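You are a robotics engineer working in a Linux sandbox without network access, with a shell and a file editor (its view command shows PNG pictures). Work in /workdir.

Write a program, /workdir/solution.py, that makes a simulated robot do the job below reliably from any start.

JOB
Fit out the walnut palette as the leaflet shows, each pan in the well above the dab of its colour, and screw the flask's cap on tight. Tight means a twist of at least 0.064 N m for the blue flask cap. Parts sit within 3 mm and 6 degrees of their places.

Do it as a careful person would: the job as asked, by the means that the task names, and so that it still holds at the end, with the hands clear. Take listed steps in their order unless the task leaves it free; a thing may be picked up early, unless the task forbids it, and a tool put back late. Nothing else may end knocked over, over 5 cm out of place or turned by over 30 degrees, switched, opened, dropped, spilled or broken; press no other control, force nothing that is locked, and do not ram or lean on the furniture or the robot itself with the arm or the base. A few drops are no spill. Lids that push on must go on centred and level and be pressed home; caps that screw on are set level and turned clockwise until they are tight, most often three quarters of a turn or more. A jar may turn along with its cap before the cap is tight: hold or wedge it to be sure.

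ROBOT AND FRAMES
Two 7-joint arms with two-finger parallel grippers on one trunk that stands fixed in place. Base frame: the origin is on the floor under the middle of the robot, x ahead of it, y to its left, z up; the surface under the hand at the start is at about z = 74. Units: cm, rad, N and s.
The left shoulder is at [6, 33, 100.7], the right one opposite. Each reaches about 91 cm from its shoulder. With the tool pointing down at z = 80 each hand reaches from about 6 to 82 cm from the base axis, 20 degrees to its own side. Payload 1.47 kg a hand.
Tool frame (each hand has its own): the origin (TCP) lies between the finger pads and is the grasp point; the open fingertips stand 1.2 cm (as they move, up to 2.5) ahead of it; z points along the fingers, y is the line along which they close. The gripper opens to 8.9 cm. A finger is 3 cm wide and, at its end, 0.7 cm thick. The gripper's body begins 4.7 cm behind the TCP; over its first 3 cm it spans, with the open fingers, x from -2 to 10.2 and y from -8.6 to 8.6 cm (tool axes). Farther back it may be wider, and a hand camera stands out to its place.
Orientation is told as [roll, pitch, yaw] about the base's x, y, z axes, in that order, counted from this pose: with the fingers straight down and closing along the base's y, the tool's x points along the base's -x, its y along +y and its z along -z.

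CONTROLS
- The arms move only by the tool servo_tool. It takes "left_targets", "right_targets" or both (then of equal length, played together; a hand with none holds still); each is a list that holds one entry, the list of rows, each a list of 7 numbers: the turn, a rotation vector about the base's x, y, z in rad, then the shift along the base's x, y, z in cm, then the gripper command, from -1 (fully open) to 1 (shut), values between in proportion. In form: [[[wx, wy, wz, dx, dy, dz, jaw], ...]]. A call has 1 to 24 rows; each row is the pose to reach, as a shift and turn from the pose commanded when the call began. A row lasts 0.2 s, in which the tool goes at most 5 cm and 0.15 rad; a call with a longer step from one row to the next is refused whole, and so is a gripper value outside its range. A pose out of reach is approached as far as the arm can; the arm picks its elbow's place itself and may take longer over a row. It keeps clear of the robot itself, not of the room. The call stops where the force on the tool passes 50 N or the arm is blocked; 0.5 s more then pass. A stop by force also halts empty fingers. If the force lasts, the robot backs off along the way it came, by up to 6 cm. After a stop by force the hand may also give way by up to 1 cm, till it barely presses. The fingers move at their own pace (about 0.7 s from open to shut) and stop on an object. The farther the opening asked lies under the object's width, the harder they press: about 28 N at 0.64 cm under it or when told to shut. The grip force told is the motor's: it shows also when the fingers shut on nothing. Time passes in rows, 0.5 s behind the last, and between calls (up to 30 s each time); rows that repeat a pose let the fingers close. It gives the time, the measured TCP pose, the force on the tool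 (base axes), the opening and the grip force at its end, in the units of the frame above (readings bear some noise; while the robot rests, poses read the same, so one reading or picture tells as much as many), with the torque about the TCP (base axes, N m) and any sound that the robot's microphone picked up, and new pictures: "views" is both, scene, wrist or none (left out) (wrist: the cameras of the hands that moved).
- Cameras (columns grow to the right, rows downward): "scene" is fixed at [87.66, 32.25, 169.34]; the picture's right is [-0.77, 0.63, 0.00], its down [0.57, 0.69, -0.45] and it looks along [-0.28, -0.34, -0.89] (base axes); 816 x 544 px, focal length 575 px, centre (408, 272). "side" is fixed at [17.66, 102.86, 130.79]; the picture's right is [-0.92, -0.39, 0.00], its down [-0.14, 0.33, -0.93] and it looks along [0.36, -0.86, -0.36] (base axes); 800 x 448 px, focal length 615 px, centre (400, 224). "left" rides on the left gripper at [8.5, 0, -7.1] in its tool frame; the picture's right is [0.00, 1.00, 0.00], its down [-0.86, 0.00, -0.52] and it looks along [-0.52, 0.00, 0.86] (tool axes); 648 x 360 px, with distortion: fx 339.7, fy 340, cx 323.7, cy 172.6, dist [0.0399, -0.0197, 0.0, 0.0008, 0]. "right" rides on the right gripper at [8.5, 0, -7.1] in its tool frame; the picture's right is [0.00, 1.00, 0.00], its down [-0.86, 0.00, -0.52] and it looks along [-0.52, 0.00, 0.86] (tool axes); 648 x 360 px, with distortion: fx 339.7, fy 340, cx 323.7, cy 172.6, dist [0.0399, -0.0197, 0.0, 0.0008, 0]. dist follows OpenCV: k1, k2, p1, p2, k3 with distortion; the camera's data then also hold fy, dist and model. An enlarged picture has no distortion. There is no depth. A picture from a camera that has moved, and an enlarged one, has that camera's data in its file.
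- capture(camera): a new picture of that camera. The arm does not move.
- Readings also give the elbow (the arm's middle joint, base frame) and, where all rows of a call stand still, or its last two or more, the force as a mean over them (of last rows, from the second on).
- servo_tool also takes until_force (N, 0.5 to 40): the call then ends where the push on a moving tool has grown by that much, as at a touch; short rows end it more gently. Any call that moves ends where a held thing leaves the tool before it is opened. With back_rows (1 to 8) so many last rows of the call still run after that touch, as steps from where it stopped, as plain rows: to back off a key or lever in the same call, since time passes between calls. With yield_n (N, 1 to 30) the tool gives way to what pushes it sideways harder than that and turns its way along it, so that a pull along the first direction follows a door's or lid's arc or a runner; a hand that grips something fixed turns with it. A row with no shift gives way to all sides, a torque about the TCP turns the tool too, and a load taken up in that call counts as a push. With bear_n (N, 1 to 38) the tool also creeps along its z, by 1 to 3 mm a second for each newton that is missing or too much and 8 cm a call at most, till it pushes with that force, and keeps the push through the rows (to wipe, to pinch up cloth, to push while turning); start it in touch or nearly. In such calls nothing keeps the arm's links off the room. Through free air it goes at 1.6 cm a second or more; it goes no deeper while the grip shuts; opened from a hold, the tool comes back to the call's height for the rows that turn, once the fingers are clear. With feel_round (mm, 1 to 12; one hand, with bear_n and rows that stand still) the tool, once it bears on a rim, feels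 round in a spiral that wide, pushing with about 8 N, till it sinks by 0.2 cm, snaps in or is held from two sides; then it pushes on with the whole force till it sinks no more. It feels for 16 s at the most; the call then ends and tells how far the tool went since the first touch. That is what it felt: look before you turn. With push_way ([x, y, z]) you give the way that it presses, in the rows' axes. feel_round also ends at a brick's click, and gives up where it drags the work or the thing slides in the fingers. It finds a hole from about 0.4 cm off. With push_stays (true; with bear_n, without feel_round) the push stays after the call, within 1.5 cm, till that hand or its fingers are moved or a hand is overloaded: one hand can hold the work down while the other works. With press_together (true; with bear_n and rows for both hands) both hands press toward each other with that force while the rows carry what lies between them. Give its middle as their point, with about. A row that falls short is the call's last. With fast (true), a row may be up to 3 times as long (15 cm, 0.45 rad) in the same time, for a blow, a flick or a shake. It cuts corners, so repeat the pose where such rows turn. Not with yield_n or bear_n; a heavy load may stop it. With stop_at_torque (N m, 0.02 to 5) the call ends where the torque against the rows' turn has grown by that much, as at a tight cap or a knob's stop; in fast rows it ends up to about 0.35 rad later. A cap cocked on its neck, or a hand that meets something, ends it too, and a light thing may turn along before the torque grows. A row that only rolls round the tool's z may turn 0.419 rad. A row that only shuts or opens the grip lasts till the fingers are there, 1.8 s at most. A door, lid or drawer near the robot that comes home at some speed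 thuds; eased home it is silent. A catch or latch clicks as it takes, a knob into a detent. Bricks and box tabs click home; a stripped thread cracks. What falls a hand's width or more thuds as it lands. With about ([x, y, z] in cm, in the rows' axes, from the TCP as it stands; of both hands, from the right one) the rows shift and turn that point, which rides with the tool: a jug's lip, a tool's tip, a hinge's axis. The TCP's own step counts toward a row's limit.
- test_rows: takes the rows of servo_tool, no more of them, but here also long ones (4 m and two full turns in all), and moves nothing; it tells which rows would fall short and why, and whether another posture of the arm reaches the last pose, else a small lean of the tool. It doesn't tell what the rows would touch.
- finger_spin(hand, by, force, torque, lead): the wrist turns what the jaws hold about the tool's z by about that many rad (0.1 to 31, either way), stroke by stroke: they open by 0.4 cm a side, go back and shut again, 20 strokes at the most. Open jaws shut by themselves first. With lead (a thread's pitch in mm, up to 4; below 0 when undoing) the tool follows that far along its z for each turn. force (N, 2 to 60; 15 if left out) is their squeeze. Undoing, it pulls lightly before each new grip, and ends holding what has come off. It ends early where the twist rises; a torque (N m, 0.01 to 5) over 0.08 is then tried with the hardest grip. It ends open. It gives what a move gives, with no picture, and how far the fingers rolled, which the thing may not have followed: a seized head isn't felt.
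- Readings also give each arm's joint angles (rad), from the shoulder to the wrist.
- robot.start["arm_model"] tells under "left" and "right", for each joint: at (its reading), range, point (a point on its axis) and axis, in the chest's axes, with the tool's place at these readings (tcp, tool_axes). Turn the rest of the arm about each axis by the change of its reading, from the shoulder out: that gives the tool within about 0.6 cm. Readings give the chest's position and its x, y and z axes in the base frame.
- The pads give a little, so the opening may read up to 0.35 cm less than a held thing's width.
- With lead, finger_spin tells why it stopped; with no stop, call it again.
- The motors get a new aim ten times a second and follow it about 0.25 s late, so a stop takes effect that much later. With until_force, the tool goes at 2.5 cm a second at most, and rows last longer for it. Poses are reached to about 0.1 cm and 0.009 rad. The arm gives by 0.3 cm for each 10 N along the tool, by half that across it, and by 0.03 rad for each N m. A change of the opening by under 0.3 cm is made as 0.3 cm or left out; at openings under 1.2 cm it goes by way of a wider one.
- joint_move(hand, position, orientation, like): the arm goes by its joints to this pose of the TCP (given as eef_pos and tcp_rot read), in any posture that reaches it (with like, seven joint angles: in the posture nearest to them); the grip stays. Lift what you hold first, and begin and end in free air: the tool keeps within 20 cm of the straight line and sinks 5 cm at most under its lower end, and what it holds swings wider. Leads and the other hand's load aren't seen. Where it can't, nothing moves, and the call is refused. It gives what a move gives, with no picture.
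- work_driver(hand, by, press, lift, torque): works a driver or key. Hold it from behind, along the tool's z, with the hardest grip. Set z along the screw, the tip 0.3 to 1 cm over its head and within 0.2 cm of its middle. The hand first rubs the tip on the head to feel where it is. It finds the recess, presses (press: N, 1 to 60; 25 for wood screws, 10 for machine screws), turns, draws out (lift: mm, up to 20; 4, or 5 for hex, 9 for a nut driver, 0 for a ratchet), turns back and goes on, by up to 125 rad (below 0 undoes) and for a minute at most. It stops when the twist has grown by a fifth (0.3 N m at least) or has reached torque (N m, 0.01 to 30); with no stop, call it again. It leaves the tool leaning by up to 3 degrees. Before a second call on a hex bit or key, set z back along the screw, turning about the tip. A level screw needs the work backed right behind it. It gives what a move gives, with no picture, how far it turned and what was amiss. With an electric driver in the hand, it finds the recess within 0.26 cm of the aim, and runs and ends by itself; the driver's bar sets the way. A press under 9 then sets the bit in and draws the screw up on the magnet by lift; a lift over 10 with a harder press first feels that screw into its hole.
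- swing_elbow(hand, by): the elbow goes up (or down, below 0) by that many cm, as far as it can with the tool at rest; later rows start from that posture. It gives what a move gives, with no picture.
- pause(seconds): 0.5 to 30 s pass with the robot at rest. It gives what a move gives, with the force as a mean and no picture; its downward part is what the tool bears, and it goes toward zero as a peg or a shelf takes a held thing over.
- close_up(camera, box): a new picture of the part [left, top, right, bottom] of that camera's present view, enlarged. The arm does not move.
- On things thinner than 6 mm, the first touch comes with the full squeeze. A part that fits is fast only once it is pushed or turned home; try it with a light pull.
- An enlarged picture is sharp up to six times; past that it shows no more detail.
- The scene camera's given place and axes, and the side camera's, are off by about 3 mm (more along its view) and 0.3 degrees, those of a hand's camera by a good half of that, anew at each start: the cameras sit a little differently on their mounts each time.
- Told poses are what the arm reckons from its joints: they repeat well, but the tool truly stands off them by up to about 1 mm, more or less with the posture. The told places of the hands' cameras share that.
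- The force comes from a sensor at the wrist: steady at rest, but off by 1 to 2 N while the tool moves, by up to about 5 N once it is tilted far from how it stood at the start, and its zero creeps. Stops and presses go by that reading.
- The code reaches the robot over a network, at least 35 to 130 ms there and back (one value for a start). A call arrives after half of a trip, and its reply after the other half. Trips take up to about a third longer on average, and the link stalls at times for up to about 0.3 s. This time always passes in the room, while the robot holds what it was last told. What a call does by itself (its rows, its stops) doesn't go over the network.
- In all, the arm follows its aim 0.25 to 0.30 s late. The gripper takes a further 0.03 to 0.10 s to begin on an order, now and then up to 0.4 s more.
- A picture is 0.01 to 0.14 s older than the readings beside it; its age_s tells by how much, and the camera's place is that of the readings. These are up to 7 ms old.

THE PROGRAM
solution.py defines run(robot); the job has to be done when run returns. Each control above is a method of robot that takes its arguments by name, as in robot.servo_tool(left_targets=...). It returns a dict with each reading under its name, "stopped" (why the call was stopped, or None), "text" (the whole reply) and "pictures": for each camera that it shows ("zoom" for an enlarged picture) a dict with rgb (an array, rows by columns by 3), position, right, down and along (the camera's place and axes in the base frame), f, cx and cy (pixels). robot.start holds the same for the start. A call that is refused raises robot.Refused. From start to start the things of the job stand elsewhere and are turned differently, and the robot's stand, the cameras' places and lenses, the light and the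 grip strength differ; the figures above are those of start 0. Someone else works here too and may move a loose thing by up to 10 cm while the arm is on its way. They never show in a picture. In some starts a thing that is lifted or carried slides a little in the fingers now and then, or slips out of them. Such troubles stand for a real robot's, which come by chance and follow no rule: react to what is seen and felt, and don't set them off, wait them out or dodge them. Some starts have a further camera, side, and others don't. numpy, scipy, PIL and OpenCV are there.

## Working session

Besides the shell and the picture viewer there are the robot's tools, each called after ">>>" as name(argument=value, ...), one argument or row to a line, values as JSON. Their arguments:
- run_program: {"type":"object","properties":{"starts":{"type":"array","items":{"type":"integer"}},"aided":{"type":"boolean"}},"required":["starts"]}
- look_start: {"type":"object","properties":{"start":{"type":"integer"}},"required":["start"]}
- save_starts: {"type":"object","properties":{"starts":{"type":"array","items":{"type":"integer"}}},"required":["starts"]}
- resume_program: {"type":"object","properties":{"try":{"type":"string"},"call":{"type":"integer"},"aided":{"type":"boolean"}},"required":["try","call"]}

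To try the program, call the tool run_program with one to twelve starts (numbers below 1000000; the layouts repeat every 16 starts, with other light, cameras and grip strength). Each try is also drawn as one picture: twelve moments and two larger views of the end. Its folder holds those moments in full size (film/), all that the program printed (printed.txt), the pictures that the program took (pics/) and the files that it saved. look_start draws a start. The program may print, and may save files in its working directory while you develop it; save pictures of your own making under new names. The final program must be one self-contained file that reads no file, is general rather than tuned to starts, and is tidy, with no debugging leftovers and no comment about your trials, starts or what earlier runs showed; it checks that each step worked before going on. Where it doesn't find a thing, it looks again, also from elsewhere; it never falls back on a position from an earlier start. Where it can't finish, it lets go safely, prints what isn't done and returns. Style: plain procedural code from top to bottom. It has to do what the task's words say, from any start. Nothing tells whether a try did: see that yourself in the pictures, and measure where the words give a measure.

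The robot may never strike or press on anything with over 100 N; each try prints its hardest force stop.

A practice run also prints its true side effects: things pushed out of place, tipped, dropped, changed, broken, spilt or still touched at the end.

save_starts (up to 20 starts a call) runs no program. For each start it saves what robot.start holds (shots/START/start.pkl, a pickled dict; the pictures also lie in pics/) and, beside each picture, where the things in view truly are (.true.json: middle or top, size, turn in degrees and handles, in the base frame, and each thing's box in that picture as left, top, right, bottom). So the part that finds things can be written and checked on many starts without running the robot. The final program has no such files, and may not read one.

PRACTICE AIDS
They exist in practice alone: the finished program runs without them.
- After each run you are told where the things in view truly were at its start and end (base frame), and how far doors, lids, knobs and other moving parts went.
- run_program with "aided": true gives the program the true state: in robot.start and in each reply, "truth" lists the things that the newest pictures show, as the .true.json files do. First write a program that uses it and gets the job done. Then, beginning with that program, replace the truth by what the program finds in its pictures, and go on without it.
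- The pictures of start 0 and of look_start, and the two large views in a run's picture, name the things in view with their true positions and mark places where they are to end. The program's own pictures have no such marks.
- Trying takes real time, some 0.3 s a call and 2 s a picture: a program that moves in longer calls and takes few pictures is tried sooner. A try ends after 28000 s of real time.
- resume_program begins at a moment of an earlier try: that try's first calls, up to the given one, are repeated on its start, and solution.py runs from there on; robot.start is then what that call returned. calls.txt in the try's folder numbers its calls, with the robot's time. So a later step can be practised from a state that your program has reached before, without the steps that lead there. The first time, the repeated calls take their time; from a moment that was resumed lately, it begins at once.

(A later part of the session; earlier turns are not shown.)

```bash
cd /workdir && cat dev/p5_job.py
```

```text
# ---------------------------------------------------------------- looking round

# Where the left hand looks from (x, y, heading); the right hand takes the mirrored poses.
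SURVEY = ((50, 42, np.pi), (64, 42, np.pi / 2), (56, 22, np.pi / 2), (33, 13, 0), (55, 4, 0), (56, 8, -np.pi / 2), (56, 42, -np.pi / 2))
SECOND_SURVEY = ((45, 15, np.pi), (64, 15, np.pi), (64, 42, np.pi), (42, 35, np.pi / 2), (42, 0, np.pi / 2), (42, 25, -np.pi / 2),
                 (64, 25, -np.pi / 2), (50, 42, -0.6))
ROUND_ABOUT = ((0, 0, 0), (0, 18, 0), (0, -18, 0), (-16, 0, 0), (16, 0, 0))


def survey(job, stations):
    """Pictures of the whole table from both hands."""
    pictures = []
    for hand, side in HANDS.items():
        park(job, 'left' if hand == 'right' else 'right')
        set_opening(job, hand, OPEN)
        for x, y, heading in stations:
            if swing(job, hand, level(x, y * side, TABLE_Z + 32, heading * side) @ DOWN):
                pictures.append(look(job, hand))
                find_table(pictures[-1])
    return pictures


def calibrate(job, pictures):
    """Finds how the hands' cameras really sit on their mounts, from the open fingers and the palette in the pictures."""
    palette, mount = level(*job['palette'][:2, 3], TABLE_Z, yaw_of(job['palette'])), (0.2, 0.2, 0.3, 0.004, 0.004, 0.004)
    matrix, vector = np.diag(1 / np.square(np.r_[mount, mount, ON_TABLE])), np.zeros(18)
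    columns = {'left': slice(0, 6), 'right': slice(6, 12)}
    for picture in pictures:
        for kind, expected, cover, noise in (('fingers', picture['tool'], [], (0.03, 0.03, 0.1, 0.004, 0.004, 0.004)),
                                             ('palette', palette, picture['fingers'], (0.05, 0.05, 0.05, 0.001, 0.001, 0.001))):
            if support(picture, kind, expected, cover)[1] < 0.15:
                continue
            start = search_level(picture, kind, expected, (0,), 0.72, 0.12, cover)[1] if kind == 'palette' else expected
            where = fit([(picture, cover)], kind, start, (0.4, 0.4, 0.4, 0.005, 0.005, 0.005), reach=0.3)
            if support(picture, kind, where, cover)[0] > 0.5:
                slopes, pulls = edge_equations(picture, cover, kind, where, 0.04)
                camera = np.linalg.inv(expected) @ picture['camera']
                axes, effects = camera[:3, :3], np.zeros((6, 18))
                effects[:, columns[picture['hand']]] = -np.block([[axes, np.cross(camera[:3, 3], axes.T).T], [0 * axes, axes]])
                effects[:, 12:] = np.eye(6) * (kind == 'palette')
                weights = effects.T @ np.linalg.inv(np.eye(6) + slopes * np.square(noise))
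                matrix += weights @ slopes @ effects
                vector += weights @ (pulls + slopes @ difference(expected, where))
    errors = np.linalg.solve(matrix, vector)
    say(job, 'ERRORS', errors.round(5).tolist())  # DBG
    job['palette'] = palette @ pose(*errors[12:].reshape(2, 3))
    for hand, arm in job['arms'].items():
        arm['error'] = pose(*errors[columns[hand]].reshape(2, 3))
    for picture in pictures:
        move_camera(picture, picture['camera'] @ job['arms'][picture['hand']]['error'] @ np.linalg.inv(picture['camera']))


def views_of(job, place, height, count):
    """Pictures of a place from up to this many sides, each with the hand that gets there more easily."""
    points = obstacles(job)
    for heading in np.array([0, 4, 2, 6, 1, 5, 3, 7]) * np.pi / 4:
        ideal, options = level(*place[:2], TABLE_Z + height, heading) @ pose((8.5 - 0.45 * (height + 7), 0, 0)) @ DOWN, []
        for (hand, arm), (x, y) in itertools.product(job['arms'].items(), ((0, 0), (-3.5, 0), (-7, 0), (5, 0), (0, 6), (0, -6))):
            cost = strain(arm, shifted(ideal, (x, y, -3)), points, OPEN, OPEN) + 0.01 * abs(place[1] - arm['points'][0, 1])
            options.append((cost + 0.2 * np.hypot(x, y), hand, x, y))
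        cost, hand, x, y = min(options)
        if cost < np.inf and travel(job, hand, shifted(ideal, (x, y, 0))):
            set_opening(job, hand, OPEN)
            yield look(job, hand)
            count -= 1
            if not count:
                return


def follow_palette(job, pictures):
    """Brings the palette's pose up to date, and then makes each of the pictures agree with it."""
    if any(track_palette(job, picture, job['palette'], picture['fingers']) for picture in pictures) or find_palette(job, pictures):
        views = [(picture, picture['fingers'] + placed_bodies(job, job['palette'])) for picture in pictures]
        job['palette'] = fit(views, 'palette', level(*job['palette'][:2, 3], TABLE_Z, yaw_of(job['palette'])), ON_TABLE)
        for picture, cover in views:
            seen = fit([(picture, cover)], 'palette', job['palette'], (0.15, 0.15, 0.15, 0.003, 0.003, 0.003), reach=0.3)
            move_camera(picture, job['palette'] @ np.linalg.inv(seen))


def search_for(job, name, places, least):
    """Looks at one place after another for a part that may lie anyhow. Returns its pose if that has the least credit asked."""
    best = (least, None)
    for place in places:
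        for _ in range(2):
            pictures = list(views_of(job, place, 18, 4))
            absorb(job, pictures)
            pictures = [picture for picture in pictures if picture['table'].any()]
            if not pictures:
                break
            follow_palette(job, pictures)
            score, where = find_fallen(job, name, pictures, place)
            say(job, 'FALLEN', name, len(pictures), 'score %.2f' % score, 'at', middle_of(KINDS[name], where), 'up', where[2, :3], 'on palette', apply(np.linalg.inv(job['palette']), middle_of(KINDS[name], where)), 'from', place)  # DBG
            best = (score, where) if score > best[0] else best
            if score < 0.4 or score > 0.85 or apart(where, pose(place)) < 7:
                break
            place = middle_of(KINDS[name], where)
        thing = loose_parts(job).get(name)
        if best[0] > max(least, 0.72) or (thing and thing['merits'][name] > 0.7):
            break
    return best[1]


def strange_places(job, kind):
    """Where unknown things lie on the table, those nearest in size to a part of this kind first."""
    beyond, clutter = chart(job)
    found = sorted(patches(clutter & (beyond < 0), 1), key=lambda patch: abs(np.log(patch[0] * CELL ** 2 / SIZES[kind][:2].prod())))
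    return [CELLS[0, 0] + np.r_[middle[::-1] * CELL, 0] for _, middle in found[:4]]


def locate(job, name):
    """The pose of a part that is still to be placed, or None if it is nowhere to be seen."""
    kind, where = KINDS[name], None
    if name in job['last'] and (name in job['astray'] or name not in loose_parts(job)):
        job['astray'].discard(name)
        where = search_for(job, name, job['last'][name][:3, 3] + ROUND_ABOUT, 0.56)
    for stations in (SECOND_SURVEY, SURVEY):
        if where is None and name not in loose_parts(job):
            absorb(job, survey(job, stations))
        if where is None and name not in loose_parts(job):
            where = search_for(job, name, strange_places(job, kind), 0.8)
    thing = loose_parts(job).get(name)
    if where is None or (thing and apart(thing['pose'], where) < 1 and where[2, 2] > 0.99 and where[2, 3] < TABLE_Z + 0.5):
        return thing['pose'] if thing else None
    others = [thing for other, thing in loose_parts(job).items() if other != name]
    job['things'] = [thing for thing in job['things'] if any(thing is other for other in others)
                     or apart(thing['pose'], pose(middle_of(kind, where))) > SIZES[kind].max() / 2]
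    job['bare'] += 20 * footprint(kind, where, 1.5)
    return where


def take_stock(job):
    """Finds every part, with a closer look where another thing resembles it, and notes all other things as strangers."""
    for name in ORDER:
        parts = loose_parts(job)
        others = [thing for thing in job['things'] if all(apart(thing['pose'], part['pose']) > 1.7 for part in parts.values())]
        rival = max(others, key=lambda thing: thing['merits'].get(name, 0), default=None)
        if name in parts and rival and rival['merits'].get(name, 0) > parts[name]['merits'][name] - 0.12:
            say(job, 'RIVAL', name, parts[name]['merits'][name], rival['merits'][name])  # DBG
            for thing in (parts[name], rival):
                absorb(job, list(views_of(job, thing['pose'][:3, 3], 14, 2)))
        where = locate(job, name)
        if where is not None:
            job['last'][name] = where
    job['things'] = list(loose_parts(job).values())
    job['strangers'] = grey_opening(chart(job)[1], 4)


# ---------------------------------------------------------------- handling

# Where a part is aimed, try after try, as shifts along and across the tool.
AIMS = ((-0.03, 0), (-0.1, 0), (0.04, 0), (-0.03, -0.08), (-0.03, 0.08), (-0.17, 0), (0.11, 0))


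def sight(job, hand, name, planned):
    """Looks at a standing part from above. Returns its exact pose, or None if it is not where it was."""
    thing = loose_parts(job)[name]
    set_opening(job, hand, OPEN)
    absorb(job, [look(job, hand)])
    say(job, 'hover', name, hand, 'merit %.2f' % thing['merits'][name], 'moved', thing['pose'][:3, 3] - planned[:3, 3], job['arms'][hand]['joints'])  # DBG
    if loose_parts(job).get(name) is not thing or apart(thing['pose'], planned) > 1:
        return None
    return level(*thing['pose'][:2, 3], TABLE_Z, yaw_of(thing['pose'] if PERIODS[thing['kind']] else planned))


def pick_up(job, name, source, move):
    """Goes down round a part, grips it and lifts it a little. Backs off if something is in the way or the width is wrong."""
    hand, kind, width, tool = move['hand'], KINDS[name], move['width'], source @ move['take']
    arm, down = job['arms'][hand], downward(tool[:3, 1])
    set_opening(job, hand, move['opening'])
    top = -((cloud(kind, source) - apply(tool, (0, 0, fingertip(width)))) @ down).min()
    if glide(job, hand, shifted(tool, -min(top + 2.0, HOVER - 1) * down), 0.5, until_force=8.0):
        glide(job, hand, tool, 0.5, until_force=6.0)
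    if arm['now'][2, 3] < tool[2, 3] + 0.25:
        reached = set_opening(job, hand, width - 0.5 if kind == 'sponge' else 0)
        say(job, 'closed %.2f %.1f' % (reached, arm['squeeze']), arm['now'][:3, 3] - tool[:3, 3])  # DBG
        if holding(arm) and (kind == 'sponge' or abs(reached - width) < 0.3):
            job['held'], job['holder'], job['balked'] = name, hand, []
            job['felt'].discard(name)
            job['things'] = [thing for thing in job['things'] if apart(thing['pose'], source) > 1.7]
            job['bare'] += 20 * footprint(kind, source, 1.3)
            rise(job, hand, 1.0)
            return True
        set_opening(job, hand, max(reached + 0.7, move['opening']))
    say(job, 'no grip', arm['now'][:3, 3] - tool[:3, 3])  # DBG
    job['balked'].append(tool)
    glide(job, hand, shifted(arm['now'], -HOVER * down), 2.0)
    return False


def holding(arm):
    return arm['width'] > 0.6 and arm['squeeze'] > 0.7


def rigid_in_hand(views, kind, held):
    """The score and pose of a held part, which may have slid along the finger pads."""
    picture = views[0][0]
    expected = picture['tool'] @ held
    slid = search(picture, kind, [expected], picture['tool'][:3, [0, 2]].T, 1.2, 0.08)[1]
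    # The size in the picture tells the depth of a part in the hand, unless it is seen end-on.
    spread, options = (0.3, 0.3, 0.002 if kind == 'brush' else 0.3, 0.002, 0.002, 0.005), []
    for start, bonus in ((expected, 0.08), (slid, 0.02)):
        where = fit(views, kind, start, spread, reach=0.15)
        options.append((np.mean([support(view, kind, where, [])[0] for view, _ in views]) + bonus, where))
    return max(options, key=lambda option: option[0])


def sponge_in_hand(views, held, width):
    """The score and pose of the squeezed sponge. Its outline hides any slide, so it counts only if it sits as it was gripped."""
    squeeze = np.diag(np.r_[1 - np.abs(held[1, :3]) * (1 - width / SIZES['sponge']), 1])
    where = fit(views, 'sponge', views[0][0]['tool'] @ held @ squeeze, (0.3, 0.3, 0.002, 0.002, 0.002, 0.002), reach=0.15)
    return support(views[0][0], 'sponge', where, [])[0] - 0.12, where @ np.linalg.inv(squeeze)


def in_hand(job, hand, kind, held, closely):
    """A picture, and the held part's pose in the hand as it shows there (None if it is not to be seen there)."""
    arm, picture = job['arms'][hand], look(job, hand)
    views = [(picture, [])]
    if closely:
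        views.append((look_closely(job, hand, picture, np.vstack(bodies_of(kind, picture['tool'] @ held))), []))
    score, where = sponge_in_hand(views, held, arm['width']) if kind == 'sponge' else rigid_in_hand(views, kind, held)
    job['hand'], job['slid'] = np.array([score]), difference(picture['tool'] @ held, where)  # DBG
    return picture, np.linalg.inv(picture['tool']) @ where if score > 0.5 and holding(arm) else None


def carry(job, hand, name, held, goal):
    """Takes the held part over to the goal, no higher than it has to. Returns whether it got there."""
    arm, load, points = job['arms'][hand], cloud(KINDS[name], held), obstacles(job, name)
    tool, options = goal @ np.linalg.inv(held), []
    for z in max(arm['now'][2, 3], tool[2, 3]) + np.arange(0, 12, 1.0):
        start, end = [shifted(where, (0, 0, z - where[2, 3])) for where in (arm['now'], tool)]
        gap = min(clearance(points, where, arm['width'], arm['width'], load) for where in [start] + between(arm, start, end, 1.5))
        options.append((min(gap, 1.3) - 0.01 * z, start, end))
        if gap > 1.3:
            break
    _, start, end = max(options, key=lambda option: option[0])
    say(job, 'carry z %.1f gap %.2f' % (start[2, 3], _ + 0.01 * start[2, 3]))  # DBG
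    return holding(arm) and all(glide(job, hand, where, 2.5) for where in (start, end))


def let_go(job):
    """Opens the hand that holds a part, or has lost it, and takes it clear."""
    name, hand = job['held'], job['holder']
    arm = job['arms'][hand]
    job['held'], job['last'][name] = None, arm['now'] @ pose((0, 0, 2))
    set_opening(job, hand, arm['width'] + (1.2 if name == 'sponge' else 0.7))
    rise(job, hand, HOVER)


def lower_and_let_go(job):
    """Lowers a part that is still in the hand until it rests on something, and lets go."""
    arm = job['arms'][job['holder']]
    if holding(arm):
        depth = headroom(arm['now'], arm['width'], arm['width']) + 0.1
        glide(job, job['holder'], shifted(arm['now'], (0, 0, -depth)), 0.3, until_force=3.0)
    let_go(job)


def put_down(job, hand, name, held, goal):
    """Sets the held part on the table. Returns whether it stayed in the hand until then."""
    arrived = carry(job, hand, name, held, shifted(goal, (0, 0, 1)))
    lower_and_let_go(job)
    return arrived


def put_aside(job, hand, name, held):
    """Takes a part that won't go in back to the table, to grip it anew."""
    arm, points, goal = job['arms'][hand], obstacles(job, name), None
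    if holding(arm):
        spots = free_spots(KINDS[name], points, arm['now'], arm['now'])[:9:3]
        goal = best_landing(arm, landings(KINDS[name], held, arm['width']), held, arm['width'], points, spots)[1]
    if goal is None:
        lower_and_let_go(job)
    else:
        put_down(job, hand, name, held, goal)


def over_palette(job, hand, name, held, seat):
    """Carries the held part over its seat, wherever the palette now is. Returns its pose in the hand, or None."""
    kind = KINDS[name]
    above = shifted(seat, (0, 0, DEPTHS[kind] + 2.5 + 0.5 * (kind == 'cap')))
    for _ in range(3):
        believed = job['palette']
        if not carry(job, hand, name, held, believed @ above):
            return None
        picture, held = in_hand(job, hand, kind, held, False)
        if held is None:
            return None
        found = track_palette(job, picture, believed, picture['fingers'] + bodies_of(kind, picture['tool'] @ held))
        say(job, 'over', name, found, np.array(job['quality']), job['palette'][:3, 3] - believed[:3, 3], job['hand'], 'slid', job['slid'])  # DBG
        if found and apart(job['palette'], believed) < 1.5:
            return held
        if not found:
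            glide(job, hand, staging(job['arms'][hand], job['arms'][hand]['now']))
            picture = look(job, hand)
            find_table(picture)
            find_palette(job, [picture], bodies_of(kind, picture['tool'] @ held))
    return None


def line_up(job, hand, name, held, aim):
    """Steers the held part to a pose in the palette's frame, measuring both in the same pictures."""
    kind, arm = KINDS[name], job['arms'][hand]
    glide(job, hand, shifted(job['palette'] @ aim, (0, 0, 0.1)) @ np.linalg.inv(held), 0.5, until_force=6.0)
    for _ in range(6):
        picture, held = in_hand(job, hand, kind, held, True)
        if held is None or not track_palette(job, picture, job['palette'], picture['fingers'] + bodies_of(kind, picture['tool'] @ held), 0.4):
            return None
        error = np.linalg.inv(picture['tool'] @ held) @ job['palette'] @ aim
        say(job, '  line', error[:3, 3], turn_vector(error), 'held', held[:3, 3], job['hand'], np.array(job['quality']), '%.2f' % job['palette'][2, 3])  # DBG
        close = np.abs(np.r_[error[:2, 3], 0.5 * error[2, 3], 6 * turn_vector(error)]).max() < 0.11
        share = 0.5 if close else 1.0
        glide(job, hand, picture['tool'] @ held @ pose(share * error[:3, 3], share * turn_vector(error)) @ np.linalg.inv(held))
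        if close:
            break
    return held


def still_to_go(job, hand, held, seat):
    """How high the held part's foot is over its seat."""
    return (np.linalg.inv(job['palette']) @ job['arms'][hand]['now'] @ held)[2, 3] - seat[2, 3]


def wiggle(job, hand):
    """Bears down lightly while the hand goes round a small spiral and back to its middle."""
    steps = np.arange(24)
    radii = np.minimum(np.minimum(0.03 + 0.01 * steps, 0.12), 0.04 * steps[::-1])
    shifts = radii[:, None] * np.column_stack([np.cos(steps * np.pi / 3), np.sin(steps * np.pi / 3), 0 * steps])
    send(job, hand, [shifted(job['arms'][hand]['now'], shift) for shift in shifts], bear_n=3.0, push_way=[0, 0, -1])


def insert(job, hand, name, held, seat):
    """Lowers the held part into its seat; where it catches on the rim, wiggles it in or tries again a little to one side."""
    kind, arm = KINDS[name], job['arms'][hand]
    depth = DEPTHS[kind]
    # The fingers meet the palette before the brush is right down; it drops the rest of the way into its groove.
    slack = 0.6 if kind == 'brush' else 0.11 + 0.45 * (depth - 0.4)
    for aim in AIMS:
        aside = job['palette'][:2, :2].T @ arm['now'][:2, :2] @ aim
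        held = line_up(job, hand, name, held, shifted(seat, (*aside, depth + 0.2)))
        if held is None:
            return False
        glide(job, hand, shifted(arm['now'], (0, 0, -still_to_go(job, hand, held, seat) - 0.12)), 0.15, until_force=3.0)
        first = still_to_go(job, hand, held, seat)  # DBG
        if still_to_go(job, hand, held, seat) > 0.1 and kind not in ('brush', 'cap') and holding(arm):
            wiggle(job, hand)
        say(job, 'insert', name, aim, 'left %.2f %.2f' % (first, still_to_go(job, hand, held, seat)))  # DBG
        if still_to_go(job, hand, held, seat) < slack and holding(arm):
            return True
        rise(job, hand, depth + 0.3 - still_to_go(job, hand, held, seat))
    return False


def cap_seat(job, hand, held, seat):
    """Where the held cap rests on the thread of the flask's neck, as the hand's camera shows the flask."""
    picture = dict(look(job, hand), relief=relief_of(job, 'flask'))
    cover = picture['fingers'] + bodies_of('cap', picture['tool'] @ held)
    flask = fit([(picture, cover)], 'flask', job['palette'] @ job['placed']['flask'], (0.1, 0.1, 0.05, 0.003, 0.003, 0.03))
    neck = apply(np.linalg.inv(job['palette']) @ flask, (0, 0, SIZES['flask'][2] - DEPTHS['cap']))
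    say(job, 'neck', neck)  # DBG
    return shifted(seat, neck - seat[:3, 3])


def screw_tight(job, hand):
    """Turns the cap clockwise until it resists. One that sticks at once or never takes hold is unscrewed again."""
    arm, robot, rolled = job['arms'][hand], job['robot'], 0.0
    for _ in range(3):
        reply = note_readings(job, robot.finger_spin(hand=hand, by=16.0, force=25.0, torque=CAP_TORQUE, lead=3.0))
        rolled += reply['fingers rolled']
        say(job, 'spin', reply['text'][-150:].replace(chr(10), ' | '))  # DBG
        if reply['stopped']:
            break
    outcome = reply['stopped'] or ''
    job['tight'] = 'torque' in outcome and rolled > 3
    if not job['tight'] and 'nothing' not in outcome:
        note_readings(job, robot.finger_spin(hand=hand, by=-min(rolled, 16.0) - 4.0, force=25.0, lead=-3.0))
    arm['jaw'] = 1.0 if holding(arm) else 1 - 2 * arm['width'] / OPEN
    return job['tight']


def sits_well(job, name, where):
    """Whether this pose of a part is that of its seat."""
    kind = KINDS[name]
    seat = max(variants(kind, job['palette'] @ seat_of(job, name)), key=lambda goal: np.sum(goal[:3, :3] * where[:3, :3]))
    angles = turn_vector(np.linalg.inv(seat) @ where) * (kind != 'brush', 1, PERIODS[kind] > 0)
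    job['sit'] = np.r_[(np.linalg.inv(seat) @ pose(middle_of(kind, where)))[:3, 3] - (0, 0, SIZES[kind][2] / 2), angles]  # DBG
    return np.linalg.norm(middle_of(kind, where) - middle_of(kind, seat)) < 0.24 and np.linalg.norm(angles) < 0.08


def perches(kind, seat):
    """Poses in which a part has one side down in its pocket and the other up on the rim."""
    for way in np.array([(1, 0, 0), (-1, 0, 0), (0, 1, 0), (0, -1, 0)]):
        slope = DEPTHS[kind] / (np.abs(way) @ SIZES[kind] - 0.3)
        yield seat @ pose(0.25 * way + (0, 0, DEPTHS[kind] / 2), slope * np.cross(way, (0, 0, 1)))


def seen_in_place(job, name, pictures):
    """Whether the pictures show a part sitting in its seat. The soft sponge may have ridden up on the rim unfelt."""
    kind, relief, seat = KINDS[name], relief_of(job, name), job['palette'] @ seat_of(job, name)
    views = [(dict(picture, relief=relief, seat=seat), picture['fingers']) for picture in pictures]
    fits = [(0.0, fit(views, kind, seat, (0.3, 0.3, 0.1, 0.05, 0.05, 0.1), reach=0.25))]
    if kind == 'sponge' and len(views) > 1:
        fits += [(0.04, fit(views, kind, perch, (0.3, 0.3, 0.3, 0.1, 0.1, 0.1), reach=0.25)) for perch in perches(kind, seat)]
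    options = []
    for doubt, where in fits:
        edges, shares = np.array([support(picture, kind, where, cover) for picture, cover in views]).T
        options.append((edges @ shares / max(shares.sum(), 0.2) - doubt, where))
    score, where = max(options, key=lambda option: option[0])
    sits_well(job, name, where); say(job, 'SEATED', name, job['sit'][:3], job['sit'][3:], np.array([option[0] for option in options] + [shares.sum()]))  # DBG
    return score > 0.55 and sits_well(job, name, where)


def seat_part(job, hand, name, held, seat):
    """Puts the held part into its seat and checks it there, or takes it back to the table. Returns whether it is in."""
    seen = over_palette(job, hand, name, held, seat)
    done = seen is not None and insert(job, hand, name, seen, cap_seat(job, hand, seen, seat) if name == 'cap' else seat)
    if not done or (name == 'cap' and not screw_tight(job, hand)):
        say(job, 'FAILED', name, holding(job['arms'][hand]))  # DBG
        put_aside(job, hand, name, held if seen is None else seen)
        return False
    if name not in ('sponge', 'brush'):
        job['felt'].add(name)
    let_go(job)
    set_opening(job, hand, OPEN)
    picture = look(job, hand)
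    track_palette(job, picture, job['palette'], picture['fingers'] + bodies_of(KINDS[name], job['palette'] @ seat))
    return seen_in_place(job, name, [picture])


def fit_in(job, name):
    """Gets one part into its place, from wherever it lies or falls on the way. Returns whether that worked."""
    for _ in range(14):
        source = locate(job, name)
        if source is None:
            return False
        if sits_well(job, name, source) and (name != 'cap' or job['tight']):
            return True
        standing = name in loose_parts(job) and loose_parts(job)[name]['pose'] is source
        usual = standing and plan(job, name, source)
        move = usual or rescue(job, name, source)
        if not move:
            return False
        say(job, 'PLAN', name, move['hand'], 'final' if move['final'] else 'relay' if usual else 'RESCUE', 'cost %.2f' % move['cost'], source[:2, 3], move['goal'][:2, 3], 'lean %.2f %.2f' % (np.arccos(-(source @ move['take'])[2, 2] * 0.9999), np.arccos(-(move['goal'] @ move['tool'])[2, 2] * 0.9999)), 'w %.1f' % move['width'])  # DBG
        hand, held, seat = move['hand'], np.linalg.inv(move['tool']), np.linalg.inv(job['palette']) @ move['goal']
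        job['last'][name] = pose(middle_of(KINDS[name], source))
        if not travel(job, hand, shifted(source @ move['take'], (0, 0, HOVER))):
            continue
        source = sight(job, hand, name, source) if usual else source
        if source is None:
            continue
        if pick_up(job, name, source, move):
            if move['final'] and seat_part(job, hand, name, held, seat):
                return True
            if not move['final'] and put_down(job, hand, name, held, move['goal']) and usual:
                set_opening(job, hand, OPEN)
                absorb(job, [look(job, hand)])
                continue
        job['astray'].add(name)
        job['unsure'] = True
    return False


def inspect(job):
    """Looks the palette over, and takes the parts that don't seem to sit in it off the list of those placed."""
    pictures = list(views_of(job, job['palette'][:3, 3], 21, 3))
    absorb(job, pictures)
    follow_palette(job, pictures)
    for name in [name for name in job['placed'] if pictures and not seen_in_place(job, name, pictures)]:
        say(job, 'REDO', name)  # DBG
        job['last'][name] = job['palette'] @ job['placed'].pop(name)
        job['astray'].add(name)


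def fit_out(job):
    """Finds the kit and puts the parts in, in the leaflet's order, until all are in or one of them fails."""
    pictures = survey(job, SURVEY)
    if not find_palette(job, pictures):
        pictures += survey(job, SECOND_SURVEY)
        if not find_palette(job, pictures):
            return
    calibrate(job, pictures)
    absorb(job, pictures)
    job['seats'] = dict(POCKETS, **read_dabs(job, pictures))
    say(job, 'palette', job['palette'][:3, 3], np.degrees(yaw_of(job['palette'])), [job['seats'][n] for n in WARM + COOL] == WELLS)  # DBG
    say(job, {n: (round(t['merits'][n], 2), t['pose'][:2, 3].round(1).tolist()) for n, t in loose_parts(job).items()})  # DBG
    take_stock(job)
    for step, name in enumerate(ORDER):
        job['unsure'] = name in ('sponge', 'cap')
        if not fit_in(job, name):
            return
        job['placed'][name] = seat_of(job, name)
        if job['unsure']:
            inspect(job)
        for earlier in [earlier for earlier in ORDER[:step + 1] if earlier not in job['placed']]:
            if not fit_in(job, earlier):
                return
            job['placed'][earlier] = seat_of(job, earlier)


def run(robot):
    robot = Log(robot)  # DBG
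    job = {'robot': robot, 'arms': {hand: arm_of(robot.start, hand) for hand in HANDS}, 'things': [], 'placed': {}, 'last': {},
           'astray': set(), 'felt': set(), 'balked': [], 'held': None, 'tight': False,
           'seen': np.zeros(CELLS.shape[:2], int), 'bare': np.zeros(CELLS.shape[:2], int), 'strangers': np.zeros(CELLS.shape[:2], bool)}
    note_readings(job, robot.start)
    for hand, arm in job['arms'].items():
        arm.update(jaw=-1.0, error=np.eye(4), mount=np.linalg.inv(arm['now']) @ camera_pose(robot.start['pictures'][hand]))
    try:
        fit_out(job)
    except robot.Refused as error:
        print('The robot refused a call:', error)
        if job['held']:
            lower_and_let_go(job)
    except Exception:  # DBG
        import traceback; say(job, traceback.format_exc())  # DBG
    for hand in HANDS:
        park(job, hand)
    missing = [name for name in ORDER if name not in job['placed']]
    print('Not done: ' + ', '.join(missing) if missing else 'All parts are in and the cap is tight.')
    robot.save()  # DBG
    print(' ' * 2500)  # DBG
```

```bash
cd /workdir && cat dev/p1_vision.py dev/p2_find.py
```

```text
# ---------------------------------------------------------------- pictures and edge fitting

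def prepare(shot, tool, width):
    """A picture without distortion, with its edge directions and the fingers that stand in it."""
    lens = np.array([[shot['f'], 0, shot['cx'] - 0.5], [0, shot.get('fy', shot['f']), shot['cy'] - 0.5], [0, 0, 1]])
    rgb = np.asarray(shot['rgb'], np.float32)
    if shot.get('dist') is not None:
        maps = cv2.initUndistortRectifyMap(lens, np.array(shot['dist'], float), None, lens, rgb.shape[1::-1], cv2.CV_32FC1)
        rgb = np.clip(cv2.remap(rgb, *maps, cv2.INTER_CUBIC, borderMode=cv2.BORDER_REPLICATE), 0, 255)
    soft = cv2.GaussianBlur(rgb, (0, 0), 0.7)
    tone = np.log(soft + 25)
    tone = 0.6 * tone.mean(axis=2, keepdims=True) + 1.4 * (tone - tone.mean(axis=2, keepdims=True))
    across, down = cv2.Sobel(tone, -1, 1, 0) / 8, cv2.Sobel(tone, -1, 0, 1) / 8
    xx, yy, xy = (across * across).sum(axis=2), (down * down).sum(axis=2), (across * down).sum(axis=2)
    tip = fingertip(width)
    knuckle = max(2.0, 3.6 - width / 4)
    finger = np.vstack([box(3.3, 1.3, tip + 0.2, tip + 0.2, y=width / 2 + 0.45),
                        box(3.6, knuckle, tip - 5.0, tip - 5.0, y=width / 2 - 0.2 + knuckle / 2)])
    return {'rgb': rgb, 'soft': soft, 'slope': np.sqrt(xx + yy), 'eye': np.array(shot['position'], float),
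            'field': np.dstack([xx - yy, 2 * xy]) / (xx + yy + 0.015 ** 2)[..., None],
            'matrix': lens @ np.array([shot['right'], shot['down'], shot['along']], float),
            'tool': tool, 'fingers': [apply(tool, finger * (1, side, 1)) for side in (-1, 1)]}


def move_camera(picture, motion):
    """Corrects the place and the axes of the camera that took a picture."""
    picture['eye'], picture['matrix'] = apply(motion, picture['eye']), picture['matrix'] @ motion[:3, :3].T


def fingertip(width):
    """How far the fingertips stand ahead of the TCP at this opening."""
    return np.sqrt(5.5 ** 2 - (width / 2 - 0.9) ** 2) - 3.0


def project(picture, points):
    rays = (points - picture['eye']) @ picture['matrix'].T
    return rays[..., :2] / np.maximum(rays[..., 2:], 1e-3)


def on_plane(picture, pixels, z):
    rays = np.column_stack([pixels, np.ones(len(pixels))]) @ np.linalg.inv(picture['matrix']).T
    return picture['eye'] + rays * (z - picture['eye'][2]) / np.minimum(rays[:, 2:], -1e-3)


def in_frame(picture, pixels):
    return np.all((pixels > 7) & (pixels < np.array(picture['rgb'].shape[1::-1]) - 8), axis=-1)


def sample(image, pixels):
    spots = np.ascontiguousarray(pixels, np.float32).reshape(len(pixels), -1, 2)
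    values = cv2.remap(image, spots, None, cv2.INTER_LINEAR, borderMode=cv2.BORDER_REPLICATE)
    return values.reshape(pixels.shape[:-1] + image.shape[2:])


def bearing(picture, points):
    """Where the lines of sight to these points cross a level plane 1 cm under the camera."""
    rays = points - picture['eye']
    return rays[:, :2] / np.maximum(-rays[:, 2:], 0.3)


def rim(picture, body):
    """The corners of a convex body that make its outline, counterclockwise."""
    return body[cv2.convexHull(bearing(picture, body).astype(np.float32), returnPoints=False)[:, 0]]


def behind(picture, corners, points, margin=0.0):
    """Which points lie within the outline with these corners, widened by the margin (rad)."""
    ring, spots = bearing(picture, corners), bearing(picture, points)
    sides = np.roll(ring, -1, axis=0) - ring
    outward = sides[:, ::-1] * (1, -1) / (np.linalg.norm(sides, axis=1)[:, None] + 1e-12)
    return np.all(spots @ outward.T - (ring * outward).sum(axis=1) < margin + 1e-9, axis=1)


def over_relief(relief, points):
    """How high these points lie over a map of heights on a grid of millimetres."""
    return points[..., 2] - sample(relief, (points[..., :2] + (0, 80)) * 10)


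def in_sight(picture, points, cover):
    seen = in_frame(picture, project(picture, points))
    if 'relief' in picture:
        rays = (picture['eye'] - points) / np.linalg.norm(picture['eye'] - points, axis=1)[:, None]
        seen &= np.all(over_relief(picture['relief'], points[:, None] + np.arange(0.2, 6, 0.3)[:, None] * rays[:, None]) > 0, axis=1)
    for body in cover:
        seen &= ~behind(picture, rim(picture, body), points, 0.008)
    return seen


def bodies_of(kind, where):
    return [apply(where, body) for body in SHAPES[kind]]


def outline(picture, kind, where, spacing):
    """Points along the edges that a thing shows in this picture, and the edges' directions."""
    points, ways = np.zeros((0, 3)), np.zeros((0, 3))
    from_below = (picture['eye'] - where[:3, 3]) @ where[:3, 2] < SIZES[kind][2] / 2
    # What has sunk into its pocket shows down to the palette's top only.
    floor = TABLE_Z + PALETTE_HEIGHT if 'seat' in picture and apart(where, picture['seat']) < 0.8 else 0
    for body in SHAPES[kind][::-1 if from_below else 1]:
        corners = rim(picture, np.maximum(apply(where, body), (-np.inf, -np.inf, floor)))
        if len(points) and np.ptp(body[:, 2]):
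            clear = ~behind(picture, corners, points, 0.002)
            points, ways = points[clear], ways[clear]
        sides = np.roll(corners, -1, axis=0) - corners
        lengths = np.linalg.norm(sides, axis=1) + 1e-9
        ends = np.cumsum(lengths)
        along = np.arange(spacing / 2, ends[-1], spacing)
        side = np.searchsorted(ends, along)
        way = sides[side] / lengths[side, None]
        points = np.vstack([points, corners[side] + way * (along - ends[side] + lengths[side])[:, None]])
        ways = np.vstack([ways, way])
    return points, ways


def normals_at(picture, points, ways):
    steps = project(picture, points + 0.01 * ways) - project(picture, points)
    return steps[:, ::-1] * (1, -1) / (np.linalg.norm(steps, axis=1)[:, None] + 1e-12)


def doubled(normals):
    return np.column_stack([normals[:, 0] ** 2 - normals[:, 1] ** 2, 2 * normals[:, 0] * normals[:, 1]])


def support(picture, kind, where, cover):
    """How well the picture's edges bear out this pose (up to 1), and the share of the outline in sight."""
    points, ways = outline(picture, kind, where, 0.2)
    seen = in_sight(picture, points, cover)
    if seen.sum() < 8:
        return 0.0, 0.0
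    points, ways = points[seen], ways[seen]
    agreement = sample(picture['field'], project(picture, points)) * doubled(normals_at(picture, points, ways))
    return agreement.sum(axis=1).mean(), seen.mean()


def search(picture, kind, guesses, axes, radius, step, cover=()):
    """The score and pose that do best among the guesses, each shifted by up to the radius along two axes."""
    line = np.arange(-round(radius / step), round(radius / step) + 1) * step
    shifts = np.array(list(itertools.product(line, line))) @ axes
    field = cv2.GaussianBlur(picture['field'], (0, 0), 0.4 * step * pixels_per_cm(picture, guesses[0]))
    field[painted(picture, cover)] = field[[0, -1]] = field[:, [0, -1]] = 0
    best = (-1.0, guesses[0])
    for guess in guesses:
        points, ways = outline(picture, kind, guess, SIZES[kind].max() / 14)
        values = sample(field, project(picture, points + shifts[:, None]))
        scores = values.reshape(len(shifts), -1) @ doubled(normals_at(picture, points, ways)).ravel() / len(points)
        if scores.max() > best[0]:
            best = (scores.max(), shifted(guess, shifts[scores.argmax()]))
    return best


def search_level(picture, kind, guess, yaws, radius, step, cover):
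    guesses = [pose(guess[:3, 3], (0, 0, yaw)) @ shifted(guess, -guess[:3, 3]) for yaw in yaws]
    return search(picture, kind, guesses, np.eye(3)[:2], radius, step, cover)


def pixels_per_cm(picture, where):
    return np.linalg.norm(np.cross(*picture['matrix'][::2])) / np.linalg.norm(where[:3, 3] - picture['eye'])


def edge_offsets(picture, pixels, normals, reach):
    """Along each normal: how far off the nearest clear edge lies, in pixels, and how much to trust it."""
    offsets = np.arange(-np.ceil(2 * reach) - 3, np.ceil(2 * reach) + 3.5, 0.5)
    lines = pixels[:, None] + offsets[:, None] * normals[:, None]
    profile = sum(sample(picture['soft'], lines + side * normals[:, None, ::-1] * (1, -1)) for side in (-1, 0, 1)) / 3
    slope = np.linalg.norm(profile[:, 2:] - profile[:, :-2], axis=2)
    before, middle, after = slope[:, :-2], slope[:, 1:-1], slope[:, 2:]
    trust = middle ** 2 / (middle ** 2 + 6.0 ** 2) * ((middle >= before) & (middle > after))
    pick = np.arange(len(pixels)), (trust * middle ** 0.3 * np.exp(-0.5 * (offsets[2:-2] / reach) ** 2)).argmax(axis=1)
    fine = 0.25 * (before - after)[pick] / np.minimum((before - 2 * middle + after)[pick], -1e-6)
    return offsets[2:-2][pick[1]] + np.clip(fine, -0.25, 0.25), trust[pick]


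def edge_equations(picture, cover, kind, where, reach):
    """The normal equations for the shift and turn, in a thing's own axes, that draw its outline onto the edges within reach."""
    scale = pixels_per_cm(picture, where)
    points, ways = outline(picture, kind, where, max(3 / scale, SIZES[kind].max() / 150))
    seen = in_sight(picture, points, cover)
    if seen.sum() < 8:
        return np.zeros((6, 6)), np.zeros(6)
    points, normals = points[seen], normals_at(picture, points[seen], ways[seen])
    pixels, window = project(picture, points), max(1.0, reach * scale)
    offsets, trust = edge_offsets(picture, pixels, normals, window)
    motions = [np.tile(axis, (len(points), 1)) for axis in where[:3, :3].T]
    motions += [np.cross(axis, points - where[:3, 3]) for axis in where[:3, :3].T]
    slopes = np.column_stack([((project(picture, points + 1e-4 * motion) - pixels) * normals).sum(axis=1) * 1e4 for motion in motions])
    weights = 0.3 * trust / (1 + (offsets / (0.7 * window)) ** 2) ** 2
    return slopes.T @ (slopes * weights[:, None]), slopes.T @ (offsets * weights)


def fit(views, kind, start, spread, reach=0.2):
    """Draws a thing's outline onto the edges of the views, which are pairs of a picture and what hides things in it.

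    The spread tells how far it may shift along and turn about its own axes.
    """
    where = start
    for share in (1, 1, 0.7, 0.5, 0.35, 0.25, 0.2, 0.2):
        matrix = np.diag(1 / np.square(spread))
        vector = -matrix @ difference(start, where)
        for picture, cover in views:
            slopes, pulls = edge_equations(picture, cover, kind, where, share * reach)
            matrix, vector = matrix + slopes, vector + pulls
        change = np.linalg.solve(matrix, vector)
        where = where @ pose(change[:3], change[3:])
    return where


def painted(picture, bodies):
    mask = np.zeros(picture['rgb'].shape[:2], np.uint8)
    for body in bodies:
        pixels = project(picture, rim(picture, body))
        if np.abs(pixels).max() < 1e4:
            cv2.fillConvexPoly(mask, (pixels * 8).round().astype(np.int32), 1, shift=3)
    return mask > 0


def find_table(picture):
    """Marks the large, smooth, grey parts of a picture, and notes their colour as its white."""
    tone = np.log(cv2.GaussianBlur(picture['rgb'], (0, 0), 1.5) + 10)
    tint = tone[..., ::2] - tone[..., 1:2]
    picture['open'] = ~painted(picture, picture['fingers'])
    smooth = (cv2.GaussianBlur(picture['slope'], (0, 0), 1.0) < 0.022) & picture['open']
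    plain = smooth & (np.abs(tint).max(axis=2) < 0.2)
    grey, light = np.median(tint[plain], axis=0), np.median(tone[plain])
    off = np.linalg.norm(tint - grey, axis=2)
    _, labels, stats, _ = cv2.connectedComponentsWithStats((smooth & (off < 0.18)).astype(np.uint8), connectivity=4)
    least = 40 * (340 / (picture['eye'][2] - TABLE_Z)) ** 2
    table = np.zeros(smooth.shape, bool)
    for label in np.flatnonzero(stats[1:, cv2.CC_STAT_AREA] > least) + 1:
        part = labels == label
        if np.percentile(off[part], 20) < 0.05 and np.percentile(tone[part], 80) > light - 0.8:
            table |= part
    picture['table'], picture['white'] = table, np.exp([grey[0], 0, grey[1]])


# ---------------------------------------------------------------- finding things

ON_TABLE = (1.0, 1.0, 0.03, 0.002, 0.002, 0.3)
CELL = 0.5
CELLS = np.dstack(np.meshgrid(np.arange(15, 105, CELL), np.arange(-80, 80, CELL), TABLE_Z, indexing='ij')).reshape(180, 320, 3)


def colour_at(picture, points):
    return np.median(sample(picture['rgb'], project(picture, points)), axis=0)


def colour_misfit(picture, seen, beside, ground, name):
    """How far a colour seen is from the named one, allowing for glare and overexposure, next to a grey of known shade."""
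    light = (beside / picture['white']).mean()
    glare = np.array([0, 0.02, 0.05, 0.1, 0.16, 0.25, 0.4, 0.6, 0.9])[:, None, None]
    gain = np.linspace(-0.3, 0.3, 13)[:, None]
    expected = light * picture['white'] * np.exp(gain) * ((np.power(COLOURS[name], 2.2) + glare) / (ground ** 2.2 + glare)) ** (1 / 2.2)
    misfit = np.linalg.norm(np.minimum(expected, 250) - np.minimum(seen, 250), axis=2) * ground / light
    return (misfit + 0.25 * np.abs(gain.T)).min()


def judge(picture, kind, where):
    """For every part of this kind: how well it explains what the picture shows at this pose."""
    shape = painted(picture, bodies_of(kind, where))
    distance = cv2.distanceTransform((~shape).astype(np.uint8), cv2.DIST_L2, 3) / max(pixels_per_cm(picture, where), 8)
    around = (distance > 0.7) & (distance < 1.1) & picture['open']
    table = around & picture['table']
    beside = np.median(picture['rgb'][table if table.any() else picture['table']], axis=0)
    patch = np.array([(x, y, SIZES[kind][2]) for x in (-0.4, 0, 0.4) for y in (-0.7, -0.3, 0, 0.3, 0.7)])
    if kind == 'brush':
        patch = np.array([(x, 0, 0.6) for x in np.arange(-5.5, 1.5, 0.5)])
    seen = colour_at(picture, apply(where, patch))
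    merit = support(picture, kind, where, picture['fingers'])[0] - 0.4 * max(0.0, 0.8 - table.sum() / max(around.sum(), 1))
    if kind == 'pan':
        paint = cv2.dilate(painted(picture, bodies_of(kind, where)[1:]).astype(np.uint8), np.ones((3, 3), np.uint8)) > 0
        wall = picture['rgb'][shape & ~paint] / picture['white']
        if len(wall) > 8:
            merit -= max(0.0, np.median(np.ptp(wall, axis=1) / (wall.max(axis=1) + 1)) - 0.35)
    misfits = {name: colour_misfit(picture, seen, beside, 0.45, name) for name in KINDS if KINDS[name] == kind}
    merits = {name: merit - {'cup': 0.3, 'dish': 0.3, 'brush': 1.2}.get(kind, 2) * min(misfit, 0.25) for name, misfit in misfits.items()}
    return merits, pixels_per_cm(picture, where) ** 2 * (0.15 if np.sort(seen)[1] > 240 else 1.0)


def patches(mask, size):
    """Areas and middles of the parts of a mask that are wider than this many pixels."""
    disc = cv2.getStructuringElement(cv2.MORPH_ELLIPSE, (size, size))
    count, labels, _, middles = cv2.connectedComponentsWithStats(cv2.erode(mask.astype(np.uint8), disc), connectivity=4)
    areas = np.bincount(cv2.dilate(labels.astype(np.float32), disc).astype(int).ravel(), minlength=count)
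    return list(zip(areas[1:], middles[1:]))


def sightings(picture, kinds):
    """Merits, kinds and poses that may explain the patches which break the table's grey."""
    mask = ~picture['table'] & picture['open']
    spots = patches(mask, 5)
    for width in (1.3, 2.4):
        spots += [(area, middle) for area, middle in patches(mask, int(width * 340 / (picture['eye'][2] - TABLE_Z)) | 1)
                  if all(np.linalg.norm(middle - other) > 5 or area < 0.6 * size for size, other in spots)]
    found = []
    for (area, middle), kind in itertools.product(spots, kinds):
        x, y, _ = on_plane(picture, [middle], TABLE_Z + SIZES[kind][2] / 2)[0]
        guess = level(x, y, TABLE_Z, 0)
        expected = cv2.dilate(painted(picture, bodies_of(kind, guess)).astype(np.uint8), np.ones((5, 5), np.uint8)).sum()
        if not 0.55 * expected < area < 2.6 * expected or pixels_per_cm(picture, guess) < 4.5:
            continue
        yaws = np.arange(0, PERIODS[kind] or 0.01, 0.45 / SIZES[kind][:2].max())
        score, where = search_level(picture, kind, guess, yaws, 1.2, 0.2, picture['fingers'])
        if score > 0.35:
            where = fit([(picture, picture['fingers'])], kind, where, ON_TABLE)
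            merit = max(judge(picture, kind, where)[0].values())
            if merit > 0.35 and support(picture, kind, where, picture['fingers'])[1] > 0.8:
                found.append((merit, kind, where))
    return found


def review(thing, picture):
    """Adds what a picture tells about a thing, and returns False if the table is bare in its place."""
    kind, fingers = thing['kind'], picture['fingers']
    if support(picture, kind, thing['pose'], fingers)[1] < 0.8 or pixels_per_cm(picture, thing['pose']) < 4.5:
        return True
    where = search_level(picture, kind, thing['pose'], (0,), 0.6, 0.15, fingers)[1]
    where = fit([(picture, fingers)], kind, where, ON_TABLE)
    edges = support(picture, kind, where, fingers)[0]
    if edges < 0.3 and picture['table'][painted(picture, bodies_of(kind, thing['pose']))].mean() > 0.7:
        return False
    merits, weight = judge(picture, kind, where)
    share = weight / (weight + thing['weight'])
    thing['merits'] = {name: share * merit + (1 - share) * thing['merits'].get(name, 0) for name, merit in merits.items()}
    thing['weight'] = min(thing['weight'] + weight, 400)
    if edges > 0.5 and share > 0.25:
        thing['pose'] = where
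    return True


def near_stranger(job, place, margin):
    """Whether something that is not of the kit lies within this margin of a place."""
    return np.any(np.linalg.norm(CELLS[job['strangers']][:, :2] - place[:2], axis=1) < margin)


def absorb(job, pictures):
    """Brings the chart of the table and the list of loose things up to date."""
    kinds = sorted({KINDS[name] for name in KINDS if name not in job['placed']})
    found = []
    for picture in pictures:
        find_table(picture)
        pixels = project(picture, CELLS).reshape(-1, 2)
        inside = np.flatnonzero(in_frame(picture, pixels))
        columns, rows = pixels[inside].round().astype(int).T
        job['seen'].flat[inside] += picture['open'][rows, columns]
        job['bare'].flat[inside] += picture['table'][rows, columns]
        found += sightings(picture, kinds) if picture['table'].any() else []
    job['strangers'] &= job['bare'] == 0
    for _, kind, where in sorted(found, key=lambda sighting: -sighting[0]):
        if np.all(np.abs(difference(job['palette'], where)[:2]) < SIZES['palette'][:2] / 2) or near_stranger(job, where[:3, 3], 1.7):
            continue
        twins = [thing for thing in job['things'] if thing['kind'] == kind and apart(thing['pose'], where) < 2]
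        if not any(apart(thing['pose'], where) < 0.7 and yaw_gap(kind, thing['pose'], where) < 0.2 for thing in twins):
            job['things'].append({'kind': kind, 'pose': where, 'merits': {}, 'weight': 0.0})
    job['things'] = [thing for thing in job['things']
                     if all(review(thing, picture) for picture in pictures if picture['table'].any()) and thing['merits']]


def yaw_gap(kind, first, second):
    period = PERIODS[kind]
    return abs(wrap((yaw_of(first) - yaw_of(second)) * 2 * np.pi / period)) * period / (2 * np.pi) if period else 0.0


def loose_parts(job):
    """Which of the things seen is which of the parts that are still to be placed."""
    things = []
    for thing in sorted(job['things'], key=lambda thing: -max(thing['merits'].values())):
        if all(apart(thing['pose'], other['pose']) > 1.7 for other in things):
            things.append(thing)
    names = [name for name in KINDS if name not in job['placed'] and name != job['held']]
    gains = np.array([[max(0.0, thing['merits'].get(name, 0) - 0.45) for thing in things] for name in names])
    gains = gains.reshape(len(names), len(things))
    return {names[i]: things[j] for i, j in zip(*linear_sum_assignment(-gains)) if gains[i, j] > 0}


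def placed_bodies(job, palette, leave=None):
    return [body for name, where in job['placed'].items() if name != leave for body in bodies_of(KINDS[name], palette @ where)]


def track_palette(job, picture, guess, cover, radius=0.8):
    """Notes the palette's pose if the picture shows it close to the guess."""
    guess = level(*guess[:2, 3], TABLE_Z, yaw_of(guess))
    cover = cover + placed_bodies(job, guess)
    found = search_level(picture, 'palette', guess, np.arange(-4, 5) * 0.015 * radius, radius, 0.1 * radius + 0.04, cover)[1]
    fits = [fit([(picture, cover)], 'palette', start, (1.0, 1.0, 0.1, 0.003, 0.003, 0.1)) for start in (guess, found)]
    (edges, share), where = max(((support(picture, 'palette', where, cover), where) for where in fits), key=lambda entry: entry[0])
    job['quality'] = (edges, share)  # DBG
    if edges > 0.5 and share > 0.06:
        job['palette'] = where
        return True
    return False


def find_palette(job, pictures, cover=()):
    """Tries the walnut-coloured patches of the palette's size, the likeliest first."""
    tries = []
    for picture in pictures:
        tone = np.log(picture['soft'] / picture['white'] + 10)
        wood = ((tone[..., 0] - tone[..., 1] > 0.15) & picture['open']).astype(np.uint8)
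        for area, middle in patches(cv2.morphologyEx(wood, cv2.MORPH_CLOSE, np.ones((11, 11), np.uint8)), 15):
            guess = level(*on_plane(picture, [middle], TABLE_Z + PALETTE_HEIGHT)[0, :2], TABLE_Z, 0)
            fill = area / painted(picture, bodies_of('palette', guess)[:1]).sum(initial=1)
            if 0.4 < fill < 1.5 and in_frame(picture, middle) and pixels_per_cm(picture, guess) > 5:
                tries.append((abs(fill - 1) + 0.02 * np.linalg.norm(guess[:2, 3] - (55, 0)), picture, guess))
    for _, picture, guess in sorted(tries, key=lambda entry: entry[0])[:8]:
        hidden = picture['fingers'] + list(cover)
        score, where = search_level(picture, 'palette', guess, np.arange(0, 2 * np.pi, 0.05), 6.0, 0.5, hidden)
        if score > 0.2 and support(picture, 'palette', where, hidden)[1] > 0.4 and track_palette(job, picture, where, hidden):
            return True
    return False


def read_dabs(job, pictures):
    """The well that belongs to each colour. Where the dabs are hard to make out, the leaflet's plan tips the scale."""
    colours = WARM + COOL
    misfits, weights = -0.04 * np.eye(10), np.ones(10)
    for picture in pictures:
        if support(picture, 'palette', job['palette'], picture['fingers'])[1] < 0.4:
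            continue
        where = fit([(picture, picture['fingers'])], 'palette', job['palette'], ON_TABLE, reach=0.4)
        for well, (x, y) in enumerate(WELLS):
            dab, paper = [apply(where, [(x + dx, y - DAB_BELOW_WELL + dy, PALETTE_HEIGHT) for dx in steps for dy in (-0.1, 0, 0.1)])
                          for steps in ((-0.3, 0, 0.3), (-1.15, 1.15))]
            if in_sight(picture, paper, picture['fingers']).all():
                seen, beside = colour_at(picture, dab), colour_at(picture, paper)
                weight = 0.1 if beside.min() > 240 else 1.0
                misfits[well] += weight * np.array([colour_misfit(picture, seen, beside, 0.85, name) for name in colours])
                misfits[well, well] -= 0.04 * weight
                weights[well] += weight
    return {colours[colour]: WELLS[well] for well, colour in zip(*linear_sum_assignment(misfits / weights[:, None]))}
```

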